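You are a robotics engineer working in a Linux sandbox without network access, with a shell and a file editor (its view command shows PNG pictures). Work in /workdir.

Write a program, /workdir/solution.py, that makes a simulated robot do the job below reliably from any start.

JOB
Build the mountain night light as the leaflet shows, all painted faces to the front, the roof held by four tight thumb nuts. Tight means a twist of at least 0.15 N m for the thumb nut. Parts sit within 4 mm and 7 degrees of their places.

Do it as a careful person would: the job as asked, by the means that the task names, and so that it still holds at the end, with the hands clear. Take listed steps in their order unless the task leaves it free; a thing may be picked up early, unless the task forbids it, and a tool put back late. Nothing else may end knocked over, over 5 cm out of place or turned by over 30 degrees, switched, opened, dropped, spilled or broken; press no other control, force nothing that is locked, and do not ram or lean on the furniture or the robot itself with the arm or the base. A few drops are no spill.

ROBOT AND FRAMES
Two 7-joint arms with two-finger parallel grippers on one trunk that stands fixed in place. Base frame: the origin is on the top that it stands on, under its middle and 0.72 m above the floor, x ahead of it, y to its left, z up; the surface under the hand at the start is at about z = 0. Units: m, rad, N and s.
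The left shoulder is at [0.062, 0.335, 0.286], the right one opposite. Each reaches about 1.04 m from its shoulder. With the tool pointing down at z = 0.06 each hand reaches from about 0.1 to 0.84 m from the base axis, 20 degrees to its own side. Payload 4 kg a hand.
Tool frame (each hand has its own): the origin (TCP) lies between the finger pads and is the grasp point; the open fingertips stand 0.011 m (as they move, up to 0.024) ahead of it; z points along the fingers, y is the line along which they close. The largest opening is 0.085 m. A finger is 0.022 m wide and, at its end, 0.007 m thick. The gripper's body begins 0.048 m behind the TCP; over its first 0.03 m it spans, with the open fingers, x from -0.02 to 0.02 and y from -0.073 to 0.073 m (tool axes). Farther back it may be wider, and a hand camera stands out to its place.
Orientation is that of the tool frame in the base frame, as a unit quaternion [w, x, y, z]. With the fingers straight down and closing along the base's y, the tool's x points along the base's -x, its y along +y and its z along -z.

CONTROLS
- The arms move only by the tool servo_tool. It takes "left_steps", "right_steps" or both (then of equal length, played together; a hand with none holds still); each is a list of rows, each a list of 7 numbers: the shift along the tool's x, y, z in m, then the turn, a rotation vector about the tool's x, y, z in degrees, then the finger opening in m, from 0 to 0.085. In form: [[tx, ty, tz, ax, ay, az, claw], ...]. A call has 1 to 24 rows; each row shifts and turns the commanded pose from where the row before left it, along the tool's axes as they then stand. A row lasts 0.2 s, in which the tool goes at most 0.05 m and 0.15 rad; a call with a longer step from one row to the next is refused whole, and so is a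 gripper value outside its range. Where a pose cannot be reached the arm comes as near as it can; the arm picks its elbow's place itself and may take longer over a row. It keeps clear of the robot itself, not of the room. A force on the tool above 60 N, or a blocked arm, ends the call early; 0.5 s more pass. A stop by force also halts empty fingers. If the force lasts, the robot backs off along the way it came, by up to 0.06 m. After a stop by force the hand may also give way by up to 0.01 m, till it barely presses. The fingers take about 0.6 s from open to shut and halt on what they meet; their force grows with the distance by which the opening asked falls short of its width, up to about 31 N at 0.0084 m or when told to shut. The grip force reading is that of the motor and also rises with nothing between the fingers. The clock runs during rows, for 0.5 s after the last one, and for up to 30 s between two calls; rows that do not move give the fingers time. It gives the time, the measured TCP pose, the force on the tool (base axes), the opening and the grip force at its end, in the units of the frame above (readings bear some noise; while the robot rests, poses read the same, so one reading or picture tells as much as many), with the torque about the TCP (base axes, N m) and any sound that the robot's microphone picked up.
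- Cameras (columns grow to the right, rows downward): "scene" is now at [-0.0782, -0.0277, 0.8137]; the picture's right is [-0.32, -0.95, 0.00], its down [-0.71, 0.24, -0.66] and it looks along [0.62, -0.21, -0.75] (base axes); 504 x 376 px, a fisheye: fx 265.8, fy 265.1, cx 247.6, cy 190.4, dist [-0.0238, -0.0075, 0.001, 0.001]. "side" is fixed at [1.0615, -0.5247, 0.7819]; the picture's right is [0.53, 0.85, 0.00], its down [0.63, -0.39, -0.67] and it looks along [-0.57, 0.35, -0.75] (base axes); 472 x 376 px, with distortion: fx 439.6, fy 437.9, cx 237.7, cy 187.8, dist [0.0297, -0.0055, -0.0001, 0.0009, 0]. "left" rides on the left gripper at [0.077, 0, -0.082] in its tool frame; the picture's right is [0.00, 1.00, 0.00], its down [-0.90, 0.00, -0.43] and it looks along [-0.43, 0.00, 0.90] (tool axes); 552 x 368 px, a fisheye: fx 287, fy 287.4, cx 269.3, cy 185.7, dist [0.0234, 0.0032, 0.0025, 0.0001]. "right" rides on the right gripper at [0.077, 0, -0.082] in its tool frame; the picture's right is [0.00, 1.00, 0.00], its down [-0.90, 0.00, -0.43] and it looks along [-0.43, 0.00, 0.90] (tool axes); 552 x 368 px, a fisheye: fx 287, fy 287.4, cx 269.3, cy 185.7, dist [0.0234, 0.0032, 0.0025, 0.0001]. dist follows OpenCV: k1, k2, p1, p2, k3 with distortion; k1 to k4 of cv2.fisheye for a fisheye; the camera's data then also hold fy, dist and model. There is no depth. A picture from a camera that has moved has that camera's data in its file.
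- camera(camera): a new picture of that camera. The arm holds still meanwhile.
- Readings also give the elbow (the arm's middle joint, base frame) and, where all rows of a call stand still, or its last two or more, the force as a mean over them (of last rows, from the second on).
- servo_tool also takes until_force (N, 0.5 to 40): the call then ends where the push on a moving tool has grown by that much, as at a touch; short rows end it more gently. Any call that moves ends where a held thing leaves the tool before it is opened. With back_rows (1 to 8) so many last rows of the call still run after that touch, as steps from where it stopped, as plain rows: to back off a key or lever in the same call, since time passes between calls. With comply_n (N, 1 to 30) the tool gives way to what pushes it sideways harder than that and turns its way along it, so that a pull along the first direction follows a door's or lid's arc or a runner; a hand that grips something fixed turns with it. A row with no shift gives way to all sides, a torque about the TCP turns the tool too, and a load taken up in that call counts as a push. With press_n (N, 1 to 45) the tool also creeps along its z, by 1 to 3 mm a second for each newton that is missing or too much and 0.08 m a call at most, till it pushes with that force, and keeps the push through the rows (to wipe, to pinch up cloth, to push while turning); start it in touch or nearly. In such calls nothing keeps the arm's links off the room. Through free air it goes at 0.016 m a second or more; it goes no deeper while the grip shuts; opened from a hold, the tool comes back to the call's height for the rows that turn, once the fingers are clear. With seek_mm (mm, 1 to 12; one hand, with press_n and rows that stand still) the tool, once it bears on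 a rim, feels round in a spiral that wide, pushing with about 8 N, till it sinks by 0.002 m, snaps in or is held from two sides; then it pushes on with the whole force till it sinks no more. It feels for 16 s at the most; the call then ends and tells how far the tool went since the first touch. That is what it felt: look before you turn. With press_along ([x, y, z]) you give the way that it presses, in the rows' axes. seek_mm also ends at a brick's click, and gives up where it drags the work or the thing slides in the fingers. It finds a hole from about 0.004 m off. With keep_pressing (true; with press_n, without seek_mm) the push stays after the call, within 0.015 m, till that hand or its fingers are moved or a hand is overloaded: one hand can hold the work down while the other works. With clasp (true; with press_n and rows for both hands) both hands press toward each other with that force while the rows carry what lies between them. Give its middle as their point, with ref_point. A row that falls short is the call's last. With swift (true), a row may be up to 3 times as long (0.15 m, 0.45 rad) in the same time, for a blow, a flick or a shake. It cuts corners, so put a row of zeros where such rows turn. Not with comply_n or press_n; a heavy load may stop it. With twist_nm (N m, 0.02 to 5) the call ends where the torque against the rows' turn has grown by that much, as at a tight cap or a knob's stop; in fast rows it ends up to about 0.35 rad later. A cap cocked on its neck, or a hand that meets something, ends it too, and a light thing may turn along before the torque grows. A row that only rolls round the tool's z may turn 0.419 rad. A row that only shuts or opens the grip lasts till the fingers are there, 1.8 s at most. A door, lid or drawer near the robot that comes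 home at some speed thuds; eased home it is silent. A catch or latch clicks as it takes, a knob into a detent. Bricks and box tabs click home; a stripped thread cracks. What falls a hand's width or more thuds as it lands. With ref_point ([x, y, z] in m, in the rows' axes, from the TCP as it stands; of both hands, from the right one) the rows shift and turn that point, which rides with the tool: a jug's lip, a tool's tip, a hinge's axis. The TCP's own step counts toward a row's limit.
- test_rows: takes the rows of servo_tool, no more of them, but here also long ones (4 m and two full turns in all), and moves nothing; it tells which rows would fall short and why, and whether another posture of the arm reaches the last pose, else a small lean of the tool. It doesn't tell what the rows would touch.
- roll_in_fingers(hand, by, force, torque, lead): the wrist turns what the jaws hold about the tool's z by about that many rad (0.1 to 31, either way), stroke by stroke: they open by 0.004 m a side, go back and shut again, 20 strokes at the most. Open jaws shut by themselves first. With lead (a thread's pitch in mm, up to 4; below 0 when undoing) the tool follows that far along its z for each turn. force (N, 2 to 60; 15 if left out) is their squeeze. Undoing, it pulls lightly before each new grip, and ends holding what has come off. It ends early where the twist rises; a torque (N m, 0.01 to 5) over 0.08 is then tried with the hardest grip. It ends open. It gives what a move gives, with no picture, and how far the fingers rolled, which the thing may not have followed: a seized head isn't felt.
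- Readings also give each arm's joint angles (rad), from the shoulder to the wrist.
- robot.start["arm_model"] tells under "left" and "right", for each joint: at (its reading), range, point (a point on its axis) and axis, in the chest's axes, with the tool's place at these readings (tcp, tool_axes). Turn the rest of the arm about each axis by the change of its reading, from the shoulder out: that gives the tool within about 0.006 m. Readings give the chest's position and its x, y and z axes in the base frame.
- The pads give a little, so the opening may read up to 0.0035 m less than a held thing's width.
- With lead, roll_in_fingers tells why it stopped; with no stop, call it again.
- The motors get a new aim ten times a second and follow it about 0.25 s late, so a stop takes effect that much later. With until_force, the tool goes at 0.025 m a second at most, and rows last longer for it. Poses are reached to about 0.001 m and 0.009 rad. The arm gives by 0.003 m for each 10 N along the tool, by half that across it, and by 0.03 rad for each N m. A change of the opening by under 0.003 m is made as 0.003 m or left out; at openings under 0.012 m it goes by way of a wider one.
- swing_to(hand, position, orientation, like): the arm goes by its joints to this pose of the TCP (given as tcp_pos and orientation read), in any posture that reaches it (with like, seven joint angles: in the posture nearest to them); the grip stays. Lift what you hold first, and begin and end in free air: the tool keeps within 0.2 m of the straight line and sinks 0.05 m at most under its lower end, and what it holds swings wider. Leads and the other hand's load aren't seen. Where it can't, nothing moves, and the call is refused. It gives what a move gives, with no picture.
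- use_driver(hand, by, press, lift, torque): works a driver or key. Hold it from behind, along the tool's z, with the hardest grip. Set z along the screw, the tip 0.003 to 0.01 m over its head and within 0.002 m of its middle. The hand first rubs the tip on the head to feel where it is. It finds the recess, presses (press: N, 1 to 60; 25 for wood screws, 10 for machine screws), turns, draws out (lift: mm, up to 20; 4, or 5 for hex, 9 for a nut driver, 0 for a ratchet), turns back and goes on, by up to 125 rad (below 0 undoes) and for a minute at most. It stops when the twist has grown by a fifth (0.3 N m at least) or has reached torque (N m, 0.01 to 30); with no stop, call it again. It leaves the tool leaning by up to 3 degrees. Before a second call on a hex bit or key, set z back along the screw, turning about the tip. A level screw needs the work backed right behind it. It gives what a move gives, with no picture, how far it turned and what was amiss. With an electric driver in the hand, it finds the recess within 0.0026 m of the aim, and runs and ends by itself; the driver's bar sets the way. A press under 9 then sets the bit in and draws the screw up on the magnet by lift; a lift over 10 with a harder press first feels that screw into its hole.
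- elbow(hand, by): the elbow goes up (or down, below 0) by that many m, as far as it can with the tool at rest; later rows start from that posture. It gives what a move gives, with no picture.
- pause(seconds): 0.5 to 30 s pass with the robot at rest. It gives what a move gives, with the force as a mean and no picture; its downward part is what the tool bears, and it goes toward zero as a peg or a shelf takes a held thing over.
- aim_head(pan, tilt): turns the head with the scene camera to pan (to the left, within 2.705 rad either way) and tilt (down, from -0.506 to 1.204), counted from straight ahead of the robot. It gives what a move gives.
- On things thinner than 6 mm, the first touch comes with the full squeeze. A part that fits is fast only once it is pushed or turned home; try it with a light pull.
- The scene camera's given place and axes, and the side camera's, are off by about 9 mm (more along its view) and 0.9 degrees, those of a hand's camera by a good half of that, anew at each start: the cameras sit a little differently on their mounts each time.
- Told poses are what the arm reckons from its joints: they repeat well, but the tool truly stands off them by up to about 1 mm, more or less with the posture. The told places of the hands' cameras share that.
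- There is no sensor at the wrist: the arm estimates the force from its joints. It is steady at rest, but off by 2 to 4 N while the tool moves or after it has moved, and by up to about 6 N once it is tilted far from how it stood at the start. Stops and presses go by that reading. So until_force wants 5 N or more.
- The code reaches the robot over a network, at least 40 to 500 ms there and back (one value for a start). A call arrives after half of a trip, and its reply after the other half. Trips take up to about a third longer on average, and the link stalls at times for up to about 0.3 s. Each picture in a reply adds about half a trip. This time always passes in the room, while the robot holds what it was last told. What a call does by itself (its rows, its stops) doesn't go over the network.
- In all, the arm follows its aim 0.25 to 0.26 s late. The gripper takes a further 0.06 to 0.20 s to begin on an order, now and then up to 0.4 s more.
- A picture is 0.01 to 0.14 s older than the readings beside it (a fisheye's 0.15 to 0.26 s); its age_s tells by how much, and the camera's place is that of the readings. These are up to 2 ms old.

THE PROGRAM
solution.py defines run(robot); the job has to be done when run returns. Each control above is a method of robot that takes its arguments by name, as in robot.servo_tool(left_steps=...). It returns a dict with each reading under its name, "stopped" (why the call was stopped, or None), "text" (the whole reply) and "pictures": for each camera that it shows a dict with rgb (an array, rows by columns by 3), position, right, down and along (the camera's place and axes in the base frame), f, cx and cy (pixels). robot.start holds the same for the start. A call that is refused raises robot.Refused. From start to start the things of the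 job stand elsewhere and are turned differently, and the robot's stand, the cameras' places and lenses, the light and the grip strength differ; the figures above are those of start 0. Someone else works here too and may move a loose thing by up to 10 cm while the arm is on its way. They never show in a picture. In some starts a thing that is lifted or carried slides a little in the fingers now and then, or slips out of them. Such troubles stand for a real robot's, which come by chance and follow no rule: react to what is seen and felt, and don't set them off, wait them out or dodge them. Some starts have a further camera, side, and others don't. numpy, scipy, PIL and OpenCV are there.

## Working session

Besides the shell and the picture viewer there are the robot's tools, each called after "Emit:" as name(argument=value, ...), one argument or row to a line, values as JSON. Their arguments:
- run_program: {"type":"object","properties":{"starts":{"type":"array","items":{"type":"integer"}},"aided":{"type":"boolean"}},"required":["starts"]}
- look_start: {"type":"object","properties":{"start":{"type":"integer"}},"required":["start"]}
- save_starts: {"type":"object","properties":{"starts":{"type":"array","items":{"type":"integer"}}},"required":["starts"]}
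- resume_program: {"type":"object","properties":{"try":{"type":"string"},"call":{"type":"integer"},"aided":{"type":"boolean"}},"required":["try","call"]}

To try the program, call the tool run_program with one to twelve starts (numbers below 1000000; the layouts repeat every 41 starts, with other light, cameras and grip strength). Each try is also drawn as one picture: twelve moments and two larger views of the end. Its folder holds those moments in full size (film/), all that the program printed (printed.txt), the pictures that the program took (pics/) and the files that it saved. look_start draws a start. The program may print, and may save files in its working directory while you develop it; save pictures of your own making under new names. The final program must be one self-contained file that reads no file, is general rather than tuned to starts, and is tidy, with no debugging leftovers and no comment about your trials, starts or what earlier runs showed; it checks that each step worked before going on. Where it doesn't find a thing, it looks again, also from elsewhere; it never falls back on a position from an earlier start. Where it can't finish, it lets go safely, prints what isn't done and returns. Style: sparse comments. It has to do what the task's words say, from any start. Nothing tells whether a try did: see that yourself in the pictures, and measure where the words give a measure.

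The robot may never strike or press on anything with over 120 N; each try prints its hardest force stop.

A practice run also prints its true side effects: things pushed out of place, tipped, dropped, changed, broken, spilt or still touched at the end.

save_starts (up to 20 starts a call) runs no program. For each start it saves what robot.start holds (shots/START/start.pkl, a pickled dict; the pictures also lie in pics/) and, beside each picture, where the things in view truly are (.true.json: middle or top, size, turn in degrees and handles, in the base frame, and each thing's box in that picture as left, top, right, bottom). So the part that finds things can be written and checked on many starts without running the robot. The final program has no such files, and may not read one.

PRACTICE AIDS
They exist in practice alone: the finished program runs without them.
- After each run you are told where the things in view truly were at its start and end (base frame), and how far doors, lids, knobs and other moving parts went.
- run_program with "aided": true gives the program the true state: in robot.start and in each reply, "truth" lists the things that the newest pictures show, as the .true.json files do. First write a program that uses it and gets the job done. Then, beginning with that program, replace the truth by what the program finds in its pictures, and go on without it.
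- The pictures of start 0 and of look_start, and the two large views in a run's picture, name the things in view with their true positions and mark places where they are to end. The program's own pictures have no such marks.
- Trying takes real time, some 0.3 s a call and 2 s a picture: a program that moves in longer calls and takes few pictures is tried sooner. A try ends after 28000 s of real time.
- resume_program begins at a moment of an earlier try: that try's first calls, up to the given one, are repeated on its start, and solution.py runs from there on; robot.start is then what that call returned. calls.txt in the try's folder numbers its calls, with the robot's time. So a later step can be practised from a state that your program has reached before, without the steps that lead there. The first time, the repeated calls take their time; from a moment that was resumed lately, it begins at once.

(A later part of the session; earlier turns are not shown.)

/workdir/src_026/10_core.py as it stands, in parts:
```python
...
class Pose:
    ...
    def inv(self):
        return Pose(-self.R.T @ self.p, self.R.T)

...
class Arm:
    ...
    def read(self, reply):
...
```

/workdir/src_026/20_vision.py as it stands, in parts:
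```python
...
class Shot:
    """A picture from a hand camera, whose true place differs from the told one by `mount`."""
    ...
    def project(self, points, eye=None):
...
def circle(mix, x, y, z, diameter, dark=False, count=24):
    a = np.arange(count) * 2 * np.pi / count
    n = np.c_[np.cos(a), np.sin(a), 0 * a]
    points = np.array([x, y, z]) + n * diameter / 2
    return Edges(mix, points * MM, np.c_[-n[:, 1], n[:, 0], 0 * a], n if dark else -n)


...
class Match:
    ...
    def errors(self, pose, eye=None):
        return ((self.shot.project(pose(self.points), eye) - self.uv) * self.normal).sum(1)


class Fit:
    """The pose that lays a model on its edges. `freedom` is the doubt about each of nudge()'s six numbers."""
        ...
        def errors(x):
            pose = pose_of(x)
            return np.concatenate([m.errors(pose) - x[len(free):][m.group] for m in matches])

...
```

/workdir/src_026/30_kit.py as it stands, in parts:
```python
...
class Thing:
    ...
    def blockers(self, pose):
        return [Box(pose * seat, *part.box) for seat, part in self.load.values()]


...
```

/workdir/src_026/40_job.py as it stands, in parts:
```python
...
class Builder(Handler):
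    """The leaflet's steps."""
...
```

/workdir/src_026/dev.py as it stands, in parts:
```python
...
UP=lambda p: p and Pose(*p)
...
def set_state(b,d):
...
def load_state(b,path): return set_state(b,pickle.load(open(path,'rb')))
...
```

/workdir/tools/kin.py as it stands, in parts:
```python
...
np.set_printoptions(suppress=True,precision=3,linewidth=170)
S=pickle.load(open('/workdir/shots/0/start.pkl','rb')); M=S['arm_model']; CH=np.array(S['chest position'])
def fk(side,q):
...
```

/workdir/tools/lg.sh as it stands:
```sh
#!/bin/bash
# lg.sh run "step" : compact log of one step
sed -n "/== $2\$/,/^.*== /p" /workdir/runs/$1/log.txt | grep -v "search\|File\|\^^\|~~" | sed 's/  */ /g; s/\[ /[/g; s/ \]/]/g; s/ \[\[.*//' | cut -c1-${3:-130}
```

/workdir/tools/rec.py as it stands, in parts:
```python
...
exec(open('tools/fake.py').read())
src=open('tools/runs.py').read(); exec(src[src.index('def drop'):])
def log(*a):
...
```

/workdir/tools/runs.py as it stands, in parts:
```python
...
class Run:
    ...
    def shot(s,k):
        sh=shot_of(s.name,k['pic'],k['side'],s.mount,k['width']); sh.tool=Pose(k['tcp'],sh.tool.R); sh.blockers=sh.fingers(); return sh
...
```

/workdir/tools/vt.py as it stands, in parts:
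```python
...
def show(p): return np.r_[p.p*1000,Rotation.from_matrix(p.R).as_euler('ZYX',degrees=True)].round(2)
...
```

```bash
cd /workdir && for s in 9 2 8 14; do echo "--- $s"; sed -n '/== tightening nut 1$/,$p' runs/026_start$s/log.txt | grep -v "search\|File\|\^^\|~~" | sed 's/  */ /g; s/\[ /[/g; s/ \]/]/g' | grep "^\[" | cut -c1-130 | head -42; done
```

```text
--- 9
[649 1504s] == tightening nut 1
[655 1519s] refit base [1.7 -0.09 -0.26 0.14] 0.98 220
[660 1531s] held right [-3.65 1.38 1.56] [-2.5 -0.5 10.1]
[671 1545s] twist 0 [-0.26 -0.75 -8.3] [2.2 0.9 -0.4] 0.1 [-0.03 0.02] [0.05 0.23]
[683 1562s] twist 0 [0.44 -0.05 -9.2] [1.5 0.4 -0.9] 20.6 [0.19 0.14] [0.29 0.29]
[683 1562s] tight? 0.17 22.8
[694 1577s] twist 36 [-0.86 -4.25 -1.1] [-0.1 -2.9 36.4] 17.2 [0.2 0.05] [0.3 0.12]
[698 1587s] == tightening nut 2
[703 1600s] refit base [1.06 -0.44 -0. -0.01] 0.96 194
[707 1613s] held left [0. -0.48 0.26] [-3.7 3.6 10.7]
[718 1628s] twist 0 [-0.71 0.22 -8.7] [0.8 0.7 0.8] 0.2 [-0.15 -0.02] [-0.04 0.06]
[730 1644s] twist 0 [-0.31 0.12 -8.] [1.7 -1.1 -0.1] 20.7 [-0.11 0.14] [0.03 0.37]
[730 1644s] tight? 0.1 22.4
[741 1659s] twist 36 [0.69 -4.28 0.3] [1.5 -8.2 36.8] 10.9 [-0.03 0.1] [0.06 0.3]
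[744 1665s] TROUBLE a pose is out of reach
[747 1668s] == tightening nut 2+1
[750 1671s] refit base [0.79 -0.24 0.11 -0.01] 0.96 188
[752 1683s] stroke [4.07 0.51 0.6] [3.9 -1. 11.7] -0.22
[754 1696s] stroke [4.27 0.01 0.4] [2.6 -1.4 10.5] -0.23
[756 1709s] stroke [4.37 -0.29 0.4] [1.7 -1.2 11.2] -0.01
[760 1720s] refit base [0.59 0.28 -0.04 0.05] 0.98 188
[764 1729s] held left [0.45 -1.22 0.26] [-3.6 4.4 11.2]
[775 1743s] twist 0 [0.24 1.36 -5.8] [1.1 0.6 1.6] 0.1 [-0.26 0.21] [-0.13 0.33]
[787 1759s] twist 0 [0.44 0.86 -6.7] [1.1 -0.2 0.6] 20.6 [-0.18 0.24] [0.02 0.41]
[787 1759s] tight? 0.06 22.8
[791 1766s] TROUBLE a pose is out of reach
[794 1770s] == tightening nut 2+2
[797 1773s] refit base [0.55 -0.37 0.05 0.12] 0.99 188
[798 1775s] TROUBLE a pose is out of reach
[801 1778s] == tightening nut 2+3
[804 1781s] refit base [0.19 -0.03 0.05 0.15] 0.99 188
[806 1793s] stroke [4.19 2.65 0.6] [4.5 0.7 9.3] -0.17
[808 1806s] stroke [3.79 0.55 0.4] [2.4 -2.2 10.4] 0.0
[810 1819s] stroke [2.69 -0.15 0.3] [3.6 -0.1 7.6] -0.13
[812 1828s] TROUBLE a pose is out of reach
[815 1832s] == tightening nut 2+4
[818 1835s] refit base [0.25 0.26 0.08 0.12] 0.99 188
[820 1848s] stroke [-0.78 1.49 0.3] [-1.2 -1.6 11.] -0.19
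[822 1861s] stroke [-1.08 0.59 0.4] [-3.4 -1.7 11.9] -0.12
[824 1874s] stroke [0.22 0.49 0.5] [-1.2 -2.2 10.5] 0.0
[826 1883s] TROUBLE a pose is out of reach
[829 1887s] == tightening nut 2+5
--- 2
[632 1412s] == tightening nut 1
[637 1424s] refit base [0.75 -1. -0.12 -1.22] 0.98 208
[642 1439s] held left [0.22 0.52 0.77] [-4.5 0.1 11.1]
[653 1452s] twist 0 [0.26 0.15 -8.48] [0.2 -1.1 0.3] 0.1 [-0.09 0.06] [-0.01 0.12]
[665 1468s] twist 0 [-0.44 0.55 -9.48] [-1.3 -1.1 -0.3] 20.6 [-0.01 0.12] [0.19 0.32]
[665 1468s] tight? 0.07 22.7
[676 1482s] twist 36 [2.96 -0.95 -0.18] [5.5 -5.7 37.5] 11.2 [0.1 0.03] [0.25 0.11]
[680 1493s] TROUBLE the nut does not come tight
[683 1496s] == tightening nut 1+1
[689 1510s] refit base [1.3 -0.27 -0.27 -0.14] 0.97 220
[691 1519s] stroke [0.1 -2.81 -0.58] [-3.6 -1.6 9.7] 0.03
[693 1532s] stroke [-0.2 -2.31 -0.68] [-2.3 0.1 11.8] 0.13
[695 1544s] stroke [-0.7 -2.01 -0.58] [-3.1 -1.9 9.6] 0.1
[701 1562s] refit base [-0. -0.06 -0.14 -0.42] 0.96 218
[706 1576s] held left [2.74 0.2 0.97] [-4.9 1.4 10.9]
[717 1589s] twist 0 [0.61 -0.11 -9.28] [1.9 -1.6 1.7] 0.0 [-0.14 -0.06] [0.01 -0.]
[729 1604s] twist 0 [-0.19 -0.91 -9.38] [-3.7 -2.5 0.3] 20.2 [0.03 0.07] [0.15 0.21]
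[729 1604s] tight? 0.15 22.3
[734 1617s] == tightening nut 2
[739 1627s] refit base [0.28 -0.61 -0.16 -0.22] 0.98 218
[743 1638s] held right [0.73 0.04 1.17] [-1.2 -0.6 10.3]
[754 1652s] twist 0 [-0.52 0.67 -8.78] [0.1 -1.1 -1.2] 0.1 [0.11 -0.01] [0.16 0.06]
[766 1667s] twist 0 [-0.92 0.87 -9.58] [-0.7 -0.3 -2.2] 21.4 [0.11 0.11] [0.27 0.26]
[766 1667s] tight? 0.07 22.7
[777 1681s] twist 36 [-2.22 -3.83 -0.58] [-3.9 -5.9 34.5] 10.6 [0.28 -0.01] [0.42 0.07]
[780 1690s] TROUBLE the nut does not come tight
[783 1694s] == tightening nut 2+1
[786 1698s] refit base [0.92 0.03 -0.21 -0.31] 0.94 219
[788 1708s] stroke [1.08 -2.58 -0.38] [-0.8 -4. 9.4] 0.11
[790 1722s] stroke [0.58 -1.38 -0.58] [-2.4 -1.4 12.4] 0.18
[792 1734s] stroke [0.88 -1.98 -0.48] [-2.8 -2.2 10.5] 0.06
[796 1743s] refit base [0.47 0.26 -0.25 -0.46] 0.95 219
[800 1753s] held right [1.41 -0.14 1.27] [-1.6 -2.5 12.5]
[811 1766s] twist 0 [-0.47 0.09 -9.38] [-0.4 -2. -2.6] 0.1 [0.02 0.03] [0.12 0.14]
[823 1781s] twist 0 [-0.17 0.49 -8.88] [0.7 3.4 0.] 20.5 [0.1 0.07] [0.26 0.24]
[823 1781s] tight? 0.06 22.7
[827 1791s] TROUBLE the nut does not come tight
[830 1794s] == tightening nut 2+2
[833 1797s] refit base [0.43 0. -0.25 -0.39] 0.98 218
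[835 1806s] stroke [0.01 -1.87 -0.58] [-1.1 -0.5 10.] -0.09
[837 1819s] stroke [0.41 -1.67 -0.58] [-3.3 -1.3 10.] 0.17
[839 1832s] stroke [-0.09 -0.97 -0.48] [-3.3 -1.1 10.1] 0.06
--- 8
[548 1323s] == tightening nut 1
[553 1336s] refit base [0.4 -1.85 -0. -0.42] 0.96 219
[558 1350s] held left [-0.14 0.21 0.95] [-4.5 3.7 10.7]
[569 1364s] twist 0 [0.08 0.33 -9.1] [-1.2 1.1 -0.3] 0.2 [-0.02 0.02] [0.08 0.16]
[581 1381s] twist 0 [0.38 -0.17 -8.6] [1. 1.8 -1.1] 28.8 [0.12 0.11] [0.26 0.23]
[581 1381s] tight? 0.11 22.8
[592 1396s] twist 36 [1.38 -0.77 -0.1] [2.1 -2.3 35.6] 23.4 [0.16 0.14] [0.25 0.27]
[596 1407s] == tightening nut 2
[601 1418s] refit base [-0.29 0.89 0.01 0.46] 0.97 218
[605 1429s] held right [2.53 -1. 1.35] [-2.9 -2.5 11.1]
[616 1443s] twist 0 [0.11 -0.54 -8.5] [-1.7 2. -0.9] 0.1 [0.1 0.02] [0.15 0.11]
[628 1460s] twist 0 [0.91 0.56 -8.4] [3. 3.7 -0.1] 28.6 [0.2 0.06] [0.27 0.15]
[628 1460s] tight? 0.07 22.8
[639 1475s] twist 36 [-2.29 -4.44 -0.6] [-5.6 -4.3 36.2] 19.0 [0.22 -0.07] [0.32 0.03]
[642 1484s] TROUBLE the nut does not come tight
[645 1488s] == tightening nut 2+1
[648 1492s] refit base [0.35 0.11 -0.12 0.32] 0.99 218
[650 1502s] stroke [0.69 -2.28 -0.9] [-0.1 0.2 9.2] -0.02
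[652 1514s] stroke [0.79 -2.58 -0.8] [-2. -0.5 12.5] 0.03
[654 1527s] stroke [0.59 -1.98 -0.7] [-1.4 0.9 8.6] 0.16
[658 1536s] refit base [0.49 0.19 -0.05 0.1] 0.95 218
[662 1547s] held right [0.59 -0.59 1.35] [-0.4 -1.2 11.5]
[673 1561s] twist 0 [0.39 -0.35 -8.5] [-0.8 2.2 -0.1] 0.1 [0.12 -0.02] [0.23 0.1]
[685 1577s] twist 0 [1.39 0.45 -8.7] [-0.6 6.2 -0.4] 28.3 [0.19 0.15] [0.34 0.36]
[685 1577s] tight? 0.12 22.8
[689 1587s] == tightening nut 3
[694 1598s] refit base [0.85 -1.19 -0.12 -0.35] 1.0 220
[698 1609s] held left [1.24 -0.06 0.35] [-3.4 4.9 11.5]
[709 1623s] twist 0 [0.21 0.31 -8.5] [0.1 0.3 0.] 0.1 [-0.05 0.03] [0.06 0.25]
[721 1639s] twist 0 [0.31 0.21 -8.1] [-0.5 0.5 0.1] 28.7 [0.08 0.08] [0.2 0.24]
[721 1639s] tight? 0.09 22.8
[732 1654s] twist 36 [2.81 -3.89 -0.] [4. -4.5 36.2] 19.1 [0.15 0.04] [0.25 0.12]
[735 1664s] TROUBLE the nut does not come tight
[738 1667s] == tightening nut 3+1
[743 1680s] refit base [-0.18 0.69 -0.25 0.29] 0.97 218
[745 1689s] stroke [-0.44 -2.43 -0.9] [-2.3 -0.3 10.2] 0.08
[747 1702s] stroke [-0.24 -3.53 -0.7] [-1.6 -0.2 9.1] 0.14
[749 1715s] stroke [0.16 -3.13 -0.7] [-0.3 0.6 12.3] 0.25
[755 1733s] refit base [0.71 -1.24 -0.11 -0.26] 0.98 220
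[759 1744s] held left [1.53 0.19 0.15] [-0.5 3.8 11.5]
[770 1758s] twist 0 [-0. 0.4 -8.2] [0.5 -0.4 0.2] 0.0 [-0.06 -0.1] [0. -0.02]
[782 1774s] twist 0 [0.1 0.3 -8.1] [0.8 -0.3 0.1] 29.0 [0.04 0.08] [0.25 0.28]
--- 14
[644 1431s] == tightening nut 1
[650 1446s] refit base [-0.07 0.36 -0.11 0.1] 0.96 218
[654 1457s] held right [0.75 -1.43 1.5] [-1.5 -0.3 9.1]
[665 1470s] twist 0 [0.26 0.2 -9.15] [0. -1.6 -0.8] 0.0 [-0.07 -0.01] [0.07 0.15]
[677 1485s] twist 0 [-0.24 -0.5 -8.75] [0.6 -5.3 -2.3] 40.3 [0.11 0.12] [0.26 0.27]
[677 1485s] tight? 0.16 22.7
[682 1496s] == tightening nut 2
[687 1506s] refit base [0.68 -0.22 -0.21 -0.22] 0.98 208
[691 1516s] held left [2.92 -0.57 1.] [-3.7 2.2 11.5]
[702 1529s] twist 0 [-0.43 0.2 -8.45] [0.1 -0.2 0.5] 0.0 [-0.04 0.01] [0.03 0.17]
[714 1544s] twist 0 [0.07 0.1 -8.45] [0.2 -0.3 0.3] 40.4 [0.16 0.14] [0.27 0.26]
[714 1544s] tight? 0.17 22.7
[719 1552s] TROUBLE a pose is out of reach
[722 1554s] == tightening nut 2+1
[723 1556s] TROUBLE a pose is out of reach
[726 1559s] == tightening nut 2+2
[727 1559s] TROUBLE a pose is out of reach
[730 1562s] == tightening nut 2+3
[733 1564s] refit base [0.64 -0.42 0.06 -0.29] 0.99 188
[734 1566s] TROUBLE a pose is out of reach
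[737 1573s] == tightening nut 2+4
[740 1575s] refit base [-0.1 0.12 -0.12 -0.27] 0.98 218
[742 1587s] stroke [5.33 0.04 0.25] [0.3 -2.1 10.7] -0.02
[744 1600s] stroke [4.53 0.14 0.35] [1.5 -2. 11.9] 0.04
[746 1612s] stroke [3.43 -0.66 0.15] [0.4 -1.3 10.] 0.04
[750 1624s] refit base [0.1 0.18 -0.22 -0.46] 0.98 219
[754 1635s] held left [2.34 0.14 1.1] [-4.7 1.5 11.7]
[765 1648s] twist 0 [0.26 -0.39 -7.85] [0. 0.2 0.5] 0.1 [-0.08 0.05] [-0.02 0.24]
[777 1663s] twist 0 [0.86 0.01 -7.75] [0. 2.5 0.9] 40.4 [0.16 0.24] [0.27 0.43]
[777 1663s] tight? 0.22 22.7
[782 1670s] TROUBLE a pose is out of reach
[785 1673s] == tightening nut 2+5
[786 1674s] TROUBLE a pose is out of reach
[789 1677s] == tightening nut 2+6
[792 1679s] refit base [0.62 -0.09 0.04 -0.41] 0.98 189
[793 1680s] TROUBLE a pose is out of reach
[796 1683s] == tightening nut 2+7
[799 1685s] refit base [0.48 -0.01 0.1 -0.28] 0.99 188
[800 1687s] TROUBLE a pose is out of reach
[803 1689s] == tightening nut 2+8
[803 1689s] GAVE UP a pose is out of reach
[805 1698s] real 6840.06
```

```bash
cd /workdir && cat > tools/tr.sh <<'E'
#!/bin/bash
# tr.sh run first last : compact trace lines
awk -v a=$2 -v b=$3 '$1+0>=a && $1+0<=b' /workdir/runs/$1/trace.txt | sed "s/servo_tool //; s/'//g; s/_steps//; s/, /,/g" | cut -c1-${4:-260}
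E
chmod +x tools/tr.sh; tools/tr.sh 026_start14 690 691; tools/tr.sh 026_start14 717 723 420; tools/lg.sh 026_start60 "pillar 1"; tools/lg.sh 026_start60 "right screen" | tail -5;  tools/lg.sh 026_start60 "right screen+1"
```

```text
690 1513.8 {left: 24} [0.4142,-0.1696,0.1692] [-0.5,-0.3,-2.2] [0.13,-0.27,-0.11] 0.0 33.0 [0.89,0.559,-0.016,1.724,-0.265,0.358,0.426] None ["left joints allow a turn about the tools z of: [3.84,-4.189]"]
691 1516.3 {left: 10,press_n: 11,press_along: [-0.49999999999999933,-5.054637264123279e-17,0.8660254037844375],keep_pressing: True} [0.4155,-0.1705,0.1651] [-3.7,2.2,11.5] [0.14,-0.15,-0.08] 0.0 31.1 [0.881,0.565,-0.028,1.733,-0.269,0.335,0.433] None ["left jo
717 1549.0 {left: 4} [0.4139,-0.1696,0.1712] [-1.8,-1.0,-2.9] [-0.06,-0.47,-0.07] 0.0 33.1 [0.897,0.553,-0.01,1.726,-0.258,0.36,0.417] None ["left joints allow a turn about the tools z of: [3.84,-4.189]"]
718 1550.8 {left: 24} [0.4138,-0.1707,0.3687] [-1.9,-0.7,-2.8] [0.08,-0.43,0.04] 0.0 32.3 [0.948,0.361,0.063,1.347,-0.154,0.925,0.269] None [left hand out of reach,approached as far as the arm can: row 6 (row 6: the arm would meet the other arm; short by 0.032 m and 0.0 rad),"left joints allow a turn about the tools z of: [3.491,0.0]"]
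719 1551.6 {left: 2} [0.4136,-0.1706,0.3677] [-1.8,-0.7,-2.9] [0.08,-0.42,0.02] 0.0 33.0 [0.948,0.361,0.063,1.347,-0.154,0.925,0.269] None [left hand out of reach,approached as far as the arm can: row 1 (row 1: the arm would meet the other arm; short by 0.037 m and 0.122 rad),"left joints allow a turn about the tools z of: [3.491,0.0]"]
720 1552.3 {left: 21} [0.4136,-0.1706,0.3678] [-1.9,-0.6,-2.8] [0.07,-0.44,0.03] 0.0 32.5 [0.948,0.361,0.063,1.347,-0.154,0.925,0.269] None [left hand out of reach,approached as far as the arm can: row 1 (row 1: the arm would meet the other arm; short by 0.032 m and 0.0 rad),"left joints allow a turn about the tools z of: [3.491,0.0]"]
721 1553.5 {right: 3} [0.5587,-0.1563,0.2123] [-0.2,0.0,-0.2] [0.03,-0.04,-0.13] 0.0323 0.1 [0.216,0.602,-0.201,1.346,0.12,1.203,-0.387] None ["right joints allow a turn about the tools z of: [1.571,-4.014]"]
722 1554.3 elbow {hand: right,by: 0.2} [0.5589,-0.1563,0.2118] [-0.2,0.1,-0.2] [0.0,-0.04,-0.1] 0.0323 0.2 [0.216,0.602,-0.201,1.346,0.12,1.203,-0.387] None [right hand out of reach,approached as far as the arm can: row 1]
723 1555.8 {right: 5} [0.4776,-0.1909,0.3094] [0.0,-0.3,0.9] [0.07,0.16,-0.02] 0.0323 0.1 [0.173,0.332,-0.204,1.456,0.065,1.36,-0.412] None [right hand out of reach,approached as far as the arm can: row 4 (row 4: the arm would meet the other arm; short by 0.02 m and 0.017 rad),"right joints allow a turn about the tools z of: [2.793,-1.396]"]
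[447 984s] == pillar 1
[450 989s] refit pillar [0.73 -0.22 -0.08 0.] 1.0 40
[450 989s] chose [0. 0. 6.3 0. 0. 180.] 0.0
[455 999s] gripped [0.49 0.1 0. -0.08 -0.12 -0.11] 15.9 44.9 [0.2 -1.6 -0.6]
[459 1006s] refit base [-1.06 -1.59 0.04 -0.35] 0.57 104
[462 1010s] refit base [-0.35 0.58 0.21 0.08] 0.8 127
[465 1014s] refit base [-0.3 1.03 0.41 0.26] 0.74 70
[469 1027s] entry (0, 0) 5 [-0.1 0.1 104.76] [-0.3 -0.2 0.1]
[476 1041s] TROUBLE it does not slide down its rod
[479 1046s] == pillar 1+1
[413 914s] entry (0, -0.6) 8 [-0.21 -0.35 5.16] [0.9 1.2 1.3]
[415 918s] entry (0, -0.6) 10 [-0.02 -0.76 4.76] [-1.4 0.8 0.7]
[429 946s] in hand [-0.1 -0.49] 0.75 [-0.24 -4.68 0.29] 0.86 1581
[429 946s] TROUBLE it does not go in
[432 951s] == right screen+1
```

```bash
cd /workdir && sed -n '/== left screen$/,/== pillar 1+3$/p' runs/026_start60/log.txt | grep -v search | sed 's/  */ /g; s/\[ /[/g; s/ \]/]/g' | cut -c1-110; tools/tr.sh 026_start60 467 476 150; python3 - <<'E'
import re
for l in open('/workdir/runs/026_start60/trace.txt'):
    if l[0]!=' ': n=int(l.split()[0])
    elif 380<n<530:
        T=eval(l[10:]); print(n,[(t[0][-6:],t[1],t[2],t[3]) for t in T if 'base' in t[0] or 'sky' in t[0] or ('pillar' in t[0] and abs(t[1][2]-.058)>.002)])
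E
```

```text
[331 746s] == left screen
[334 751s] refit panel rack [-0.28 -0.47 0.74 -0.06] 1.0 229
[334 751s] chose [0. 0. 96.3 0. 0. 180.] 0.0
[339 761s] gripped [0.74 -0.36 -0.5 0.14 -0.12 -0.11] 4.1 41.1 [0.3 -0.3 -0.4]
[343 768s] refit base [0.77 -0.48 0.27 0.02] 0.92 146
[347 774s] refit base [0.13 -0.3 0.35 -0.] 0.98 126
[350 786s] entry (0, 0) 5 [0.06 -0.13 -0.24] [-1.5 -0.8 0.7]
[352 790s] == right screen
[355 795s] refit panel rack [0.05 0.03 0.63 -0.01] 1.0 241
[355 795s] chose [0. 0. 96.3 0. 0. 180.] 0.0
[360 805s] gripped [0.22 -0.35 -0.2 -0.33 -0.11 0.12] 4.1 41.8 [0.3 -1. 0.]
[364 813s] refit base [-0.02 1.02 -0.05 -0.14] 0.93 114
[368 819s] refit base [-0.02 0.09 -0.16 0.13] 0.91 87
[371 830s] entry (0, 0) 5 [0.3 0.04 4.96] [-0.8 -0.1 0.3]
[373 834s] entry (0, 0) 8 [0.4 -0.27 4.66] [0. -0.9 0.6]
[375 838s] entry (0, 0) 10 [-0.19 0.35 4.46] [-0.6 -0.3 0.]
[379 846s] entry (0, 0) 5 [-0.41 -0.35 4.66] [-0.6 -0.5 1.6]
[381 850s] entry (0, 0) 8 [0.1 -0.26 4.76] [0. -0.1 0.9]
[383 854s] entry (0, 0) 10 [0.4 -0.17 4.56] [-0.3 -0.4 0.5]
[387 862s] entry (-0.6, 0) 5 [-0.2 -0.25 4.66] [-0.2 -1.7 0.]
[389 866s] entry (-0.6, 0) 8 [-0.7 -0.04 4.76] [0.5 -0.3 -0.7]
[391 870s] entry (-0.6, 0) 10 [-0.59 0.16 4.66] [-0.6 0. -0.5]
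[395 878s] entry (0.6, 0) 5 [0. 0.14 4.86] [-0.5 0.1 1.4]
[397 882s] entry (0.6, 0) 8 [0.8 -0.17 4.66] [-1.8 0.1 1.4]
[399 886s] entry (0.6, 0) 10 [0.9 -0.28 4.66] [-1.6 1. 0.4]
[403 894s] entry (0, 0.6) 5 [0.21 0.34 4.76] [-1.1 -0.1 1.]
[405 898s] entry (0, 0.6) 8 [0.12 0.74 4.86] [-1.6 -0.1 0.5]
[407 902s] entry (0, 0.6) 10 [0.41 0.53 4.76] [-1.8 -0.6 1.2]
[411 911s] entry (0, -0.6) 5 [-0.21 -0.35 4.96] [1.2 0.6 0.7]
[413 914s] entry (0, -0.6) 8 [-0.21 -0.35 5.16] [0.9 1.2 1.3]
[415 918s] entry (0, -0.6) 10 [-0.02 -0.76 4.76] [-1.4 0.8 0.7]
[429 946s] in hand [-0.1 -0.49] 0.75 [-0.24 -4.68 0.29] 0.86 1581
[429 946s] TROUBLE it does not go in
[432 951s] == right screen+1
[435 956s] refit base [0.05 0.06 -0.01 -0.09] 0.63 110
[439 962s] refit base [-0.03 -0.15 -0.09 0.05] 0.76 103
[442 972s] entry (0, 0) 5 [0.44 0.08 11.47] [-0.6 -0.4 1.7]
[445 980s] entry (0, 0) 5 [-0.37 -0.3 -0.13] [0.2 -0.1 -0.2]
[447 984s] == pillar 1
[450 989s] refit pillar [0.73 -0.22 -0.08 0.] 1.0 40
[450 989s] chose [0. 0. 6.3 0. 0. 180.] 0.0
[455 999s] gripped [0.49 0.1 0. -0.08 -0.12 -0.11] 15.9 44.9 [0.2 -1.6 -0.6]
[459 1006s] refit base [-1.06 -1.59 0.04 -0.35] 0.57 104
[462 1010s] refit base [-0.35 0.58 0.21 0.08] 0.8 127
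[465 1014s] refit base [-0.3 1.03 0.41 0.26] 0.74 70
[469 1027s] entry (0, 0) 5 [-0.1 0.1 104.76] [-0.3 -0.2 0.1]
[476 1041s] TROUBLE it does not slide down its rod
[479 1046s] == pillar 1+1
[482 1049s] refit pillar [0.53 -0.96 -0.01 0.] 0.25 40
[485 1054s] refit pillar [0.32 -0.08 -0.08 0.] 1.0 40
[485 1054s] chose [0. 0. 6.3 0. 0. 180.] 0.0
[490 1065s] gripped [0.32 -0.25 -0.1 0.27 -0.11 0.] 15.9 44.6 [0.6 -1. 0.7]
[494 1072s] refit base [0.31 0.18 0.44 -0.05] 0.75 65
[498 1084s] entry (0, 0) 5 [1.06 0.08 104.46] [-0.6 -1.1 0.]
[505 1098s] TROUBLE it does not slide down its rod
[508 1103s] == pillar 1+2
[511 1106s] refit pillar [-0.83 1.17 -0.02 0.] 0.12 40
[514 1112s] refit pillar [0.7 -0.33 -0.08 0.] 1.0 40
[514 1112s] chose [0. 0. 6.3 0. 0. 180.] 0.0
[519 1122s] gripped [0.6 0.07 0. -0.08 0. 0.] 15.9 44.9 [-0.8 -0.2 -0.4]
[523 1130s] refit base [-0. 0.13 0.39 0.02] 0.71 66
[527 1143s] entry (0, 0) 5 [1.27 -0.09 104.16] [-1.5 -1.4 -0.3]
[534 1158s] TROUBLE it does not slide down its rod
[537 1162s] == pillar 1+3
[540 1165s] refit pillar [-1.74 1.06 0.01 0.] 0.17 40
[543 1171s] refit pillar [0.1 0.02 -0.06 0.] 1.0 40
[543 1171s] chose [0. 0. 6.3 0. 0. 180.] 0.0
[548 1181s] gripped [0.13 0.53 0. 0.04 0. 0.] 15.9 44.8 [-0.9 -0.4 0.4]
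[552 1188s] refit base [1.04 0.11 0.43 -0.04] 0.79 67
[556 1202s] entry (0, 0) 5 [0.25 -0.25 103.86] [0. 0.4 -0.5]
[563 1217s] TROUBLE it does not slide down its rod
[566 1222s] == pillar 1+4
[569 1225s] refit pillar [0.23 0.63 -0.01 0.] 0.1 40
[613 1314s] fallen 0.49 [-102.46 139.34 55.41 -118.04 38.55 72.83] 2827
[613 1314s] pick up 235 55.8 left False [-19.25 3.4 -32.72 -10. -60. 180.] 16 [384.12 -93.46 96.44 -176.54 9.9
[622 1359s] pinch -3.54 [-1.6 -1.5 1.]
[624 1363s] gripped [0.03 -0.48 -1.03 -0.4 -0.06 -0.35] 4.1 40.4 [-0.2 1.1 1.6]
[625 1365s] TROUBLE the fingers did not close on it
[628 1370s] == pillar 1+5
[659 1453s] refit pillar [0. 0. 0. 0.] 0.0 40
[679 1489s] fallen 0.68 [-109.31 164.08 -14. 70.65 -29.47 -92.68] 5824
[679 1489s] pick up 120 59.8 left False [6.8 -18.69 -38.23 -70. 74. 180.] 16 [373.49 -86.92 41.2 -21.92 -18.11
[687 1531s] pinch -2.98 [-2.7 -1.6 1.8]
[689 1534s] gripped [2.17 1.17 -4.2 0.07 0.26 -0.38] 0.0 34.7 [-3.3 -2.4 8.7]
[690 1537s] TROUBLE the fingers did not close on it
[693 1542s] == pillar 1+6
[752 1674s] fallen 0.73 [-108.75 167.18 -17.18 68.17 1.29 -90.36] 5675
[752 1674s] pick up 20 124.67 left False [-0. -18.56 -72. 90. 90. 0.] 16 [407.28 -93. 35.87 -20.33 -0.36 178.7
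[760 1711s] pinch -20.77 [-2.4 -0.1 4.9]
[761 1713s] TROUBLE the fingers met something
[764 1717s] == pillar 1+7
[823 1849s] fallen 0.74 [-108.41 167.14 -18.49 68.11 9.39 -91.47] 6494
[823 1849s] pick up 60 93.18 left False [-6.8 -18.69 -38.23 70. -74. 180.] 16 [374.22 -84.89 36.07 156.8 17.17
[832 1895s] pinch -0.8 [-0.6 -1.5 6.]
[834 1899s] gripped [-0.13 -0.63 -0.67 -0.14 0.01 -0.23] 15.9 44.7 [0.7 -1.7 2.4]
[843 1924s] pinch 1.83 [-0.8 -1.8 0.]
[845 1928s] gripped [-0.08 -1.16 -0.14 -0.17 0.11 0.38] 15.7 44.2 [0.9 -3.3 0.1]
[857 1956s] refit pillar [-0.97 1.12 0.07 0.] 0.4 40
[869 1974s] TROUBLE the pillar is not in sight
[872 1983s] == pillar 1+8
[872 1983s] GAVE UP the pillar is not in sight
[874 1988s] real 4270.89
467 1017.9 {right: 1} [0.3727,-0.1769,0.2803] [-0.7,-1.2,-1.1] [0.17,-0.16,-0.06] 0.0159 45.0 [0.89,0.131,0.501,1.822,-0.068,1.204,-0.342] None ["righ
468 1023.8 {right: 24,until_force: 5} [0.3724,-0.1775,0.256] [-1.2,0.1,-0.6] [-0.13,-0.23,0.09] 0.0159 44.4 [0.878,0.161,0.496,1.873,-0.082,1.134,-0.3
469 1027.1 {right: 11,until_force: 5} [0.3726,-0.177,0.2451] [-0.3,-0.2,0.1] [-0.02,-0.12,0.06] 0.0159 44.3 [0.873,0.175,0.492,1.895,-0.089,1.1,-0.319
470 1028.9 {right: 17,until_force: 8} [0.3728,-0.177,0.238] [-1.1,-0.8,-0.8] [-0.1,-0.2,0.01] 0.0159 45.0 [0.867,0.183,0.489,1.911,-0.094,1.077,-0.314
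471 1030.5 {right: 15,until_force: 12} [0.3733,-0.1765,0.238] [0.2,-1.9,-0.3] [0.23,-0.02,-0.08] 0.0159 45.1 [0.862,0.185,0.485,1.909,-0.094,1.077,-0.
472 1033.5 {right: 9} [0.4507,-0.1152,0.15] [-3.3,-3.2,24.7] [-0.14,0.07,0.11] 0.0157 45.0 [0.792,0.511,0.426,1.768,-0.26,0.913,-0.23] None ["right jo
473 1035.4 {right: 24,until_force: 5} [0.4502,-0.1147,0.1505] [-1.2,-1.2,2.8] [0.01,-0.21,0.02] 0.0157 44.9 [0.796,0.511,0.428,1.763,-0.258,0.92,-0.23
474 1037.5 {right: 24,until_force: 7} [0.4503,-0.1157,0.1506] [-0.4,-0.6,1.4] [-0.1,-0.28,-0.12] 0.0157 44.8 [0.796,0.511,0.428,1.765,-0.255,0.92,-0.2
475 1039.5 {right: 3} [0.4483,-0.1161,0.1503] [-1.8,-1.9,0.7] [-0.04,-0.15,-0.08] 0.0232 0.1 [0.792,0.511,0.426,1.765,-0.257,0.923,-0.232] None ["righ
476 1041.1 {right: 3} [0.4484,-0.1157,0.1788] [1.1,-0.8,-0.5] [-0.04,0.26,-0.22] 0.0235 0.2 [0.803,0.468,0.436,1.726,-0.23,0.998,-0.257] None ["right 
422 [('t base', [0.449, -0.168, 0.079], 2.0, 0), (' panel', [0.447, -0.109, 0.077], 1.0, 0)]
425 [('t base', [0.449, -0.168, 0.079], 2.0, 0), (' panel', [0.447, -0.109, 0.077], 1.0, 0)]
428 [('t base', [0.449, -0.168, 0.079], 2.0, 0), (' panel', [0.447, -0.109, 0.077], 1.0, 0)]
435 [('t base', [0.449, -0.168, 0.079], 2.0, 0), (' panel', [0.447, -0.109, 0.077], 1.0, 0)]
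439 [('t base', [0.449, -0.168, 0.079], 2.0, 0), (' panel', [0.447, -0.109, 0.077], 1.0, 0)]
450 [('t base', [0.449, -0.168, 0.079], 2.0, 0), (' panel', [0.447, -0.109, 0.077], 1.0, 0)]
459 [('t base', [0.449, -0.168, 0.079], 2.0, 0), (' panel', [0.447, -0.109, 0.077], 1.0, 0)]
462 [('t base', [0.449, -0.168, 0.079], 2.0, 0), (' panel', [0.447, -0.109, 0.077], 1.0, 0)]
465 [('t base', [0.449, -0.168, 0.079], 2.0, 0), (' panel', [0.447, -0.109, 0.077], 1.0, 0)]
482 [('t base', [0.449, -0.168, 0.079], 2.0, 0), (' panel', [0.448, -0.109, 0.077], 2.0, 0)]
485 [('t base', [0.449, -0.168, 0.079], 2.0, 0), (' panel', [0.448, -0.109, 0.077], 2.0, 0)]
494 [('t base', [0.449, -0.168, 0.079], 2.0, 0), (' panel', [0.448, -0.109, 0.077], 2.0, 0), ('pillar', [0.372, -0.177, 0.222], 2.0, 0)]
511 [('t base', [0.449, -0.168, 0.079], 2.0, 0), (' panel', [0.447, -0.106, 0.077], 2.0, 4), ('pillar', [0.466, -0.117, 0.056], -89.0, 89)]
514 [('t base', [0.449, -0.168, 0.079], 2.0, 0), (' panel', [0.447, -0.106, 0.077], 2.0, 4), ('pillar', [0.466, -0.117, 0.056], -89.0, 89)]
523 [('t base', [0.449, -0.168, 0.079], 2.0, 0), (' panel', [0.447, -0.106, 0.077], 2.0, 4), ('pillar', [0.466, -0.117, 0.056], -89.0, 89), ('pillar', [0.372, -0.177, 0.223], 2.0, 1)]
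```

```bash
cd /workdir && for s in 9 2 8 14 60 0 11 19 7; do echo -n "$s: "; sed -n '/== left screen$/,/== nut 1$/p' runs/026_start$s/log.txt | grep "refit base\|== " | sed 's/.*== \(.\).* \(.*\)/|\1\2/; s/.*== /|/; s/.*\] \([0-9.]*\) \([0-9]*\)$/\1(\2)/' | tr '\n' ' ' | cut -c1-420; echo; done; sed -n '1,/def drop/p' tools/runs.py
```

```text
9: |lscreen 0.98(161) 0.95(127) |rscreen 0.89(105) 0.95(84) |p1 0.93(100) |p2 0.9(81) |p3 0.95(60) |p4 0.9(62) |roof 0.9(52) |n1 

2: |lscreen 0.97(167) 0.89(131) |rscreen 0.86(96) 0.9(84) |p1 0.81(105) |p2 0.95(73) |p3 0.8(56) |p4 0.92(61) |roof 0.87(53) |n1 

8: |lscreen 0.89(150) 0.89(132) |rscreen 0.83(119) 0.93(105) |p1 0.87(67) |p2 0.93(116) |p3 0.96(56) |p4 0.98(63) |roof 0.96(49) |n1 

14: |lscreen 0.93(163) 0.92(105) |rscreen 0.81(127) 0.98(102) |p1 0.95(104) |p2 0.94(79) |p3 0.93(56) |p4 0.89(81) |roof 0.9(51) | roof+1 0.88(51) |n1 

60: |lscreen 0.92(146) 0.98(126) |rscreen 0.93(114) 0.91(87) | screen+1 0.63(110) 0.76(103) |p1 0.57(104) 0.8(127) 0.74(70) | 1+1 0.75(65) | 1+2 0.71(66) | 1+3 0.79(67) | 1+4 | 1+5 | 1+6 | 1+7 | 1+8 

0: |lscreen 0.98(232) 0.97(173) |rscreen 0.96(202) 0.98(147) |p1 0.95(154) |p2 0.96(164) |p3 0.97(112) |p4 | 4+1 

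11: |lscreen 0.94(229) 0.98(216) |rscreen | screen+1 0.89(171) 0.93(165) |p1 0.96(166) |p2 | 2+1 0.96(173) |p3 0.97(118) |p4 1.0(124) 

19: |lscreen | screen+1 1.0(260) 0.95(244) |rscreen 0.98(192) 0.98(171) |p1 0.87(189) |p2 0.96(157) |p3 0.96(139) |p4 0.96(144) |roof 0.95(137) | roof+1 0.98(137) |n1 

7: |lscreen 0.96(354) 0.95(248) |rscreen 0.93(288) 0.96(196) |p1 0.93(333) |p2 0.96(289) |p3 0.88(289) |p4 0.92(230) |roof 0.92(286) 

exec(open('tools/vt.py').read())
import json
def shot_of(run,n,side,mount,opening):
    j=json.load(open(f'runs/{run}/pics/{n:03d}_{side}.json')); j['rgb']=cv2.imread(f'runs/{run}/pics/{n:03d}_{side}.png')[...,::-1]
    told=Pose(j['position'],Rotation.from_matrix(np.array([j['right'],j['down'],j['along']]).T).as_matrix())
    return Shot(j,mount,told*Pose(LENS.p,Rotation.from_matrix(LENS.R).as_matrix()).inv(),opening)
def mount_of(run,side):
    d,arms,n=pickle.load(open(sorted(glob.glob(f'runs/{run}/state_nut_1.pkl')+glob.glob(f'runs/{run}/state_pine.pkl'))[0],'rb'))
    for a in arms.values():
        if a['side']==side: return Pose(a['mount']['d']['p'],a['mount']['d']['R'])
import re,ast
class Run:
    """looks: list of dict(call,pic,side,step,width,truth,tcp)"""
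    def __init__(s,name):
        s.name=name; d=f'runs/{name}'
        pics=[(int(f.split('/')[-1].split('_')[0]),f.split('_')[-1][:-4]) for f in glob.glob(d+'/pics/*.png')]
        pics=sorted(p for p in pics if p[0]>0)
        steps=[(int(m[1]),m[2]) for m in re.finditer(r'\[(\d+) \d+s\] == (.*)',open(d+'/log.txt').read())]
        s.looks=[]; last=None
        for l in open(d+'/trace.txt'):
            if l.startswith('    truth'): s.looks[-1]['truth']=ast.literal_eval(l[10:]); continue
            w=l.split()
            if w[2]=='camera':
                n=int(w[0]); s.looks.append(dict(call=n,t=float(w[1]),step=([''] +[b for a,b in steps if a<n])[-1],truth=[],**last))
            else:
                m=re.search(r'\} (\[.*?\]) \[.*?\] \[.*?\] ([\d.]+) ',l)
                if m: last=dict(tcp=np.array(ast.literal_eval(m[1])),width=float(m[2])*1000)
        for k,p in zip(s.looks[::-1],pics[::-1]): k['pic'],k['side']=p
        s.side=s.looks[-1]['side']
        s.mount=s.state(steps[-1][1])[1]
    def state(s,step):
        d,arms,n=pickle.load(open(f'runs/{s.name}/state_{step.replace(" ","_")}.pkl','rb'))
        P=lambda r: r and Pose(r['d']['p'],r['d']['R'])
        return {k:P(t['d']['pose']) for k,t in d['things'].items()},P(arms['arm']['mount'])
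    def shot(s,k):
        sh=shot_of(s.name,k['pic'],k['side'],s.mount,k['width']); sh.tool=Pose(k['tcp'],sh.tool.R); sh.blockers=sh.fingers(); return sh
    def of(s,step): return [k for k in s.looks if k['step']==step]
def insp(f):
    d=pickle.load(open(f,'rb')); shots=[]
    for k in d['shots']:
        R=k['told'][1]; s=Shot(dict(rgb=k['rgb'],position=k['told'][0],right=R[:,0],down=R[:,1],along=R[:,2],f=k['focal'][0],fy=k['focal'][1],cx=k['centre'][0],cy=k['centre'][1],dist=k['dist']),Pose(),Pose(*k['tool']),k['opening'])
        s.carrier=k['carrier'] and Pose(*k['carrier']); shots.append(s)
    return d['step'],Pose(*d['hold']),shots
def drop(f):
```

```bash
cd /workdir && cat tools/vt.py | head -30; cat >> tools/runs.py <<'E'
class Run2(Run):
    """runs >= 019: .builder(step) gives a Builder in that state"""
    def state(s,step):
        b=s.builder(step.strip()); s.mounts={a.side:a.mount for a in (b.arm,b.idle)}; return None,None
    def builder(s,step):
        class R: start=pickle.load(open('shots/0/start.pkl','rb'))
        b=Builder(R); load_state(b,f'runs/{s.name}/state_{step.replace(" ","_")}.pkl'); return b
    def at(s,call):
        k=[k for k in s.looks if k['call']==call][0]; s.mount=s.mounts[k['side']]; sh=s.shot(k); sh.truth=k['truth']; return sh
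def saved(f):
    """insp_/drop_ files of runs >= 019 -> dict, builder, shots"""
    d=pickle.load(open(f,'rb')); shots=[]
    class R: start=pickle.load(open('shots/0/start.pkl','rb'))
    b=Builder(R); set_state(b,d['state'])
    for k in d['shots']:
        A=k['told'][1]; sh=Shot(dict(rgb=k['rgb'],position=k['told'][0],right=A[:,0],down=A[:,1],along=A[:,2],f=k['focal'][0],fy=k['focal'][1],cx=k['centre'][0],cy=k['centre'][1],dist=k['dist']),Pose(),Pose(*k['tool']),k['opening']); sh.eye=Pose(*k['eye']); sh.carrier=UP(k['carrier']); shots.append(sh)
    return d,b,shots
def overlay(sh,fit,model,k=2):
    im=cv2.resize(sh.rgb.astype(np.uint8),None,fx=k,fy=k,interpolation=cv2.INTER_CUBIC); m=fit.matches[0]
    for e in model:
        for u in sh.project(fit.pose(e.points)): cv2.circle(im,tuple(int(v) for v in (u+.5)*k),0,(255,0,0),-1)
    for u,e in zip(m.uv,m.errors(fit.pose)): cv2.circle(im,tuple(int(v) for v in (u+.5)*k),1,(0,255,0) if abs(e)<.8 else (255,0,255),-1)
    return im
E
cat > /tmp/v.py <<'E'
exec(open('tools/runs.py').read())
r=Run2('026_start60'); b=r.builder('pillar 1'); ims=[]
for c in (459,462):
    sh=r.at(c); f=Fit([sh],b.base.model,b.base.pose,(2,2,.3,0,0,1),b.base.blockers(b.base.pose)); print(f.share,f.expected,show(b.base.pose.inv()*f.pose))
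    u,v=(sh.project(b.base.pose.p)*3).astype(int); im=overlay(sh,f,b.base.model,3); ims.append(cv2.getRectSubPix(im,(700,760),(float(u),float(v))))
cv2.imwrite('view/d.png',np.hstack(ims)[...,::-1])
E
python3 /tmp/v.py
```

```text
import sys,pickle,time,glob; sys.path.insert(0,'tools')
import cam
from cam import sheet,save,grid
import numpy as np
np.set_printoptions(suppress=True,precision=2,linewidth=170)
for f in sorted(glob.glob('src/[1-4]*.py')): exec(compile(open(f).read(),f,'exec'))
def show(p): return np.r_[p.p*1000,Rotation.from_matrix(p.R).as_euler('ZYX',degrees=True)].round(2)
def draw(shot,model=None,pose=None,fit=None,s=2,blockers=(),box=None):
    im=cv2.resize(shot.rgb.astype(np.uint8),None,fx=s,fy=s,interpolation=cv2.INTER_CUBIC)
    def dot(uv,c):
        for u in uv:
            u=(u+.5)*s-.5
            if abs(u).max()<1e4: cv2.circle(im,(int(round(u[0]*16)),int(round(u[1]*16))),10,c,-1,cv2.LINE_AA,4)
    if model is not None:
        for e in model:
            w=pose(e.points); ok=shot.sees(w,blockers); dot(shot.project(w[ok]),(0,255,0)); dot(shot.project(w[~ok]),(0,0,255))
    if fit is not None:
        for m in fit.matches:
            if m.shot is shot: dot(m.uv,(255,0,0))
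    if box: im=im[box[1]*s:box[3]*s,box[0]*s:box[2]*s]
    return im
def flat(shot,pose,xr,yr,res=0.3,step=10):
    X,Y=np.meshgrid(np.arange(xr[0],xr[1],res),np.arange(yr[1],yr[0],-res))
    uv=shot.project(pose(np.dstack([X,Y,0*X])*MM)).astype(np.float32)
    im=cv2.remap(shot.rgb.astype(np.uint8),uv[...,0],uv[...,1],cv2.INTER_CUBIC)
    return grid(im,np.array(xr)*MM,np.array(yr)*MM,res*MM,step*MM) if step else imTraceback (most recent call last):
  File "/tmp/v.py", line 2, in <module>
    r=Run2('026_start60'); b=r.builder('pillar 1'); ims=[]
  File "<string>", line 30, in __init__
  File "<string>", line 54, in state
  File "<string>", line 57, in builder
NameError: name 'load_state' is not defined
```

View /workdir/view/d.png

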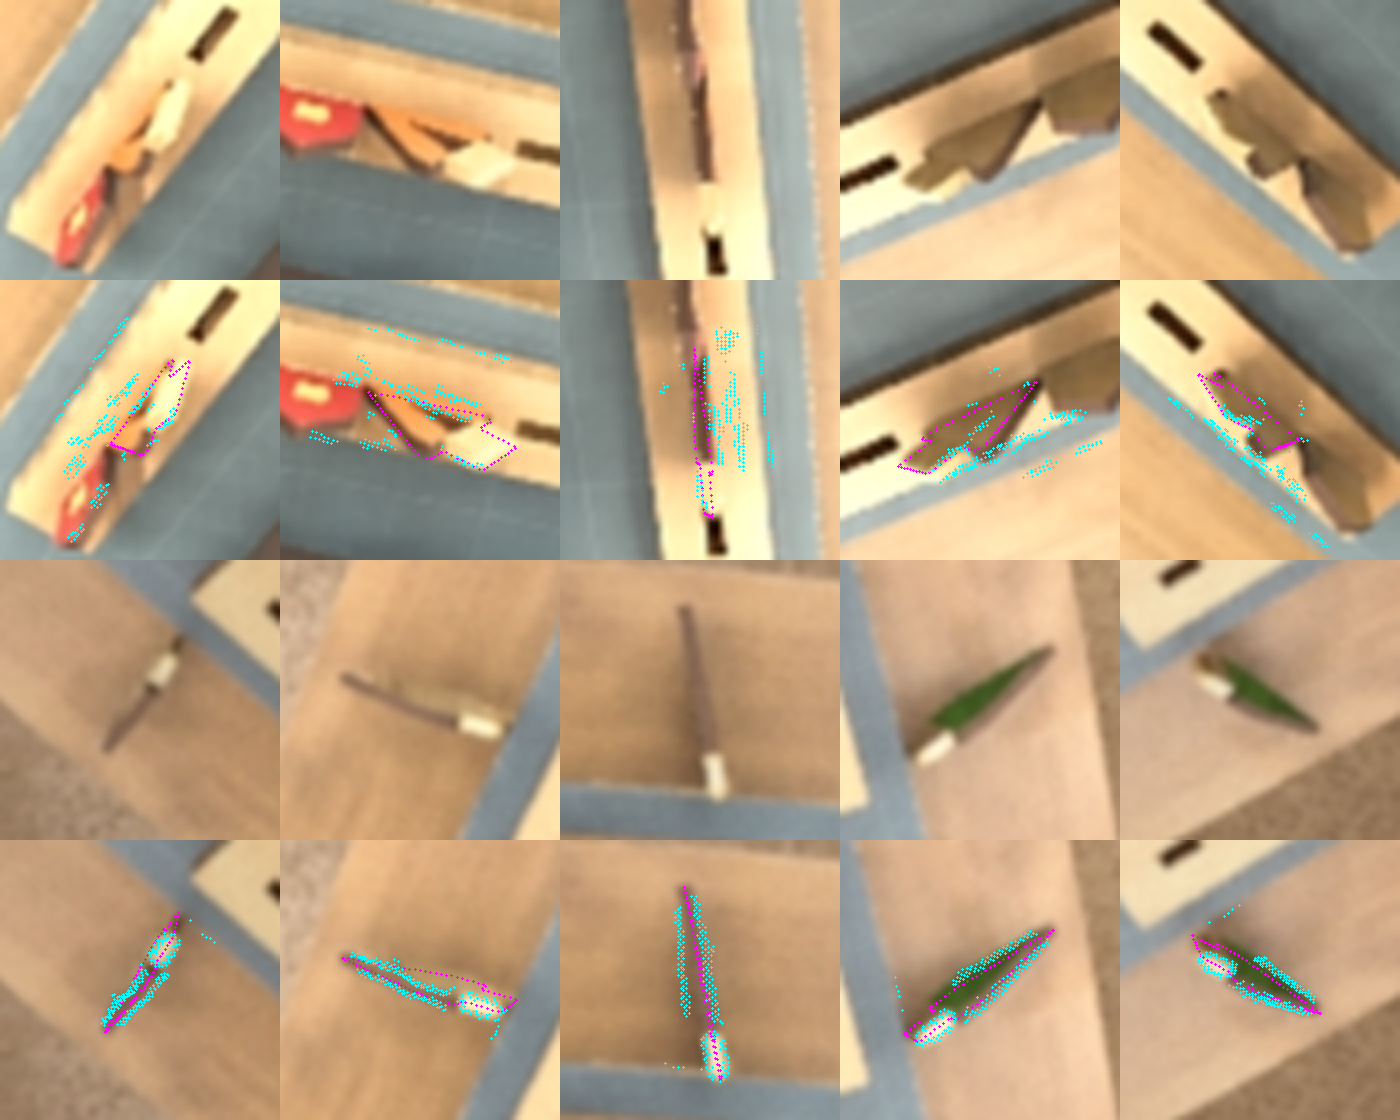

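```bash
cd /workdir && sed -i "s/^class Run2(Run):/exec(open('src\/dev.py').read()); DEV={}\ndef log(*a): pass\nclass Run2(Run):/" tools/runs.py && sed -i "s/exec(src\[src.index('def drop'):\])/exec(src[src.index('def drop'):src.index(\"exec(open('src\/dev\")])/" tools/rec.py && python3 /tmp/v.py
```

```text
0.5673076923076923 [104] [-1.06 -1.59  0.04 -0.35  0.    0.  ]
0.8076923076923077 [78] [ 0.19 -0.96 -0.01 -0.04  0.    0.  ]
```

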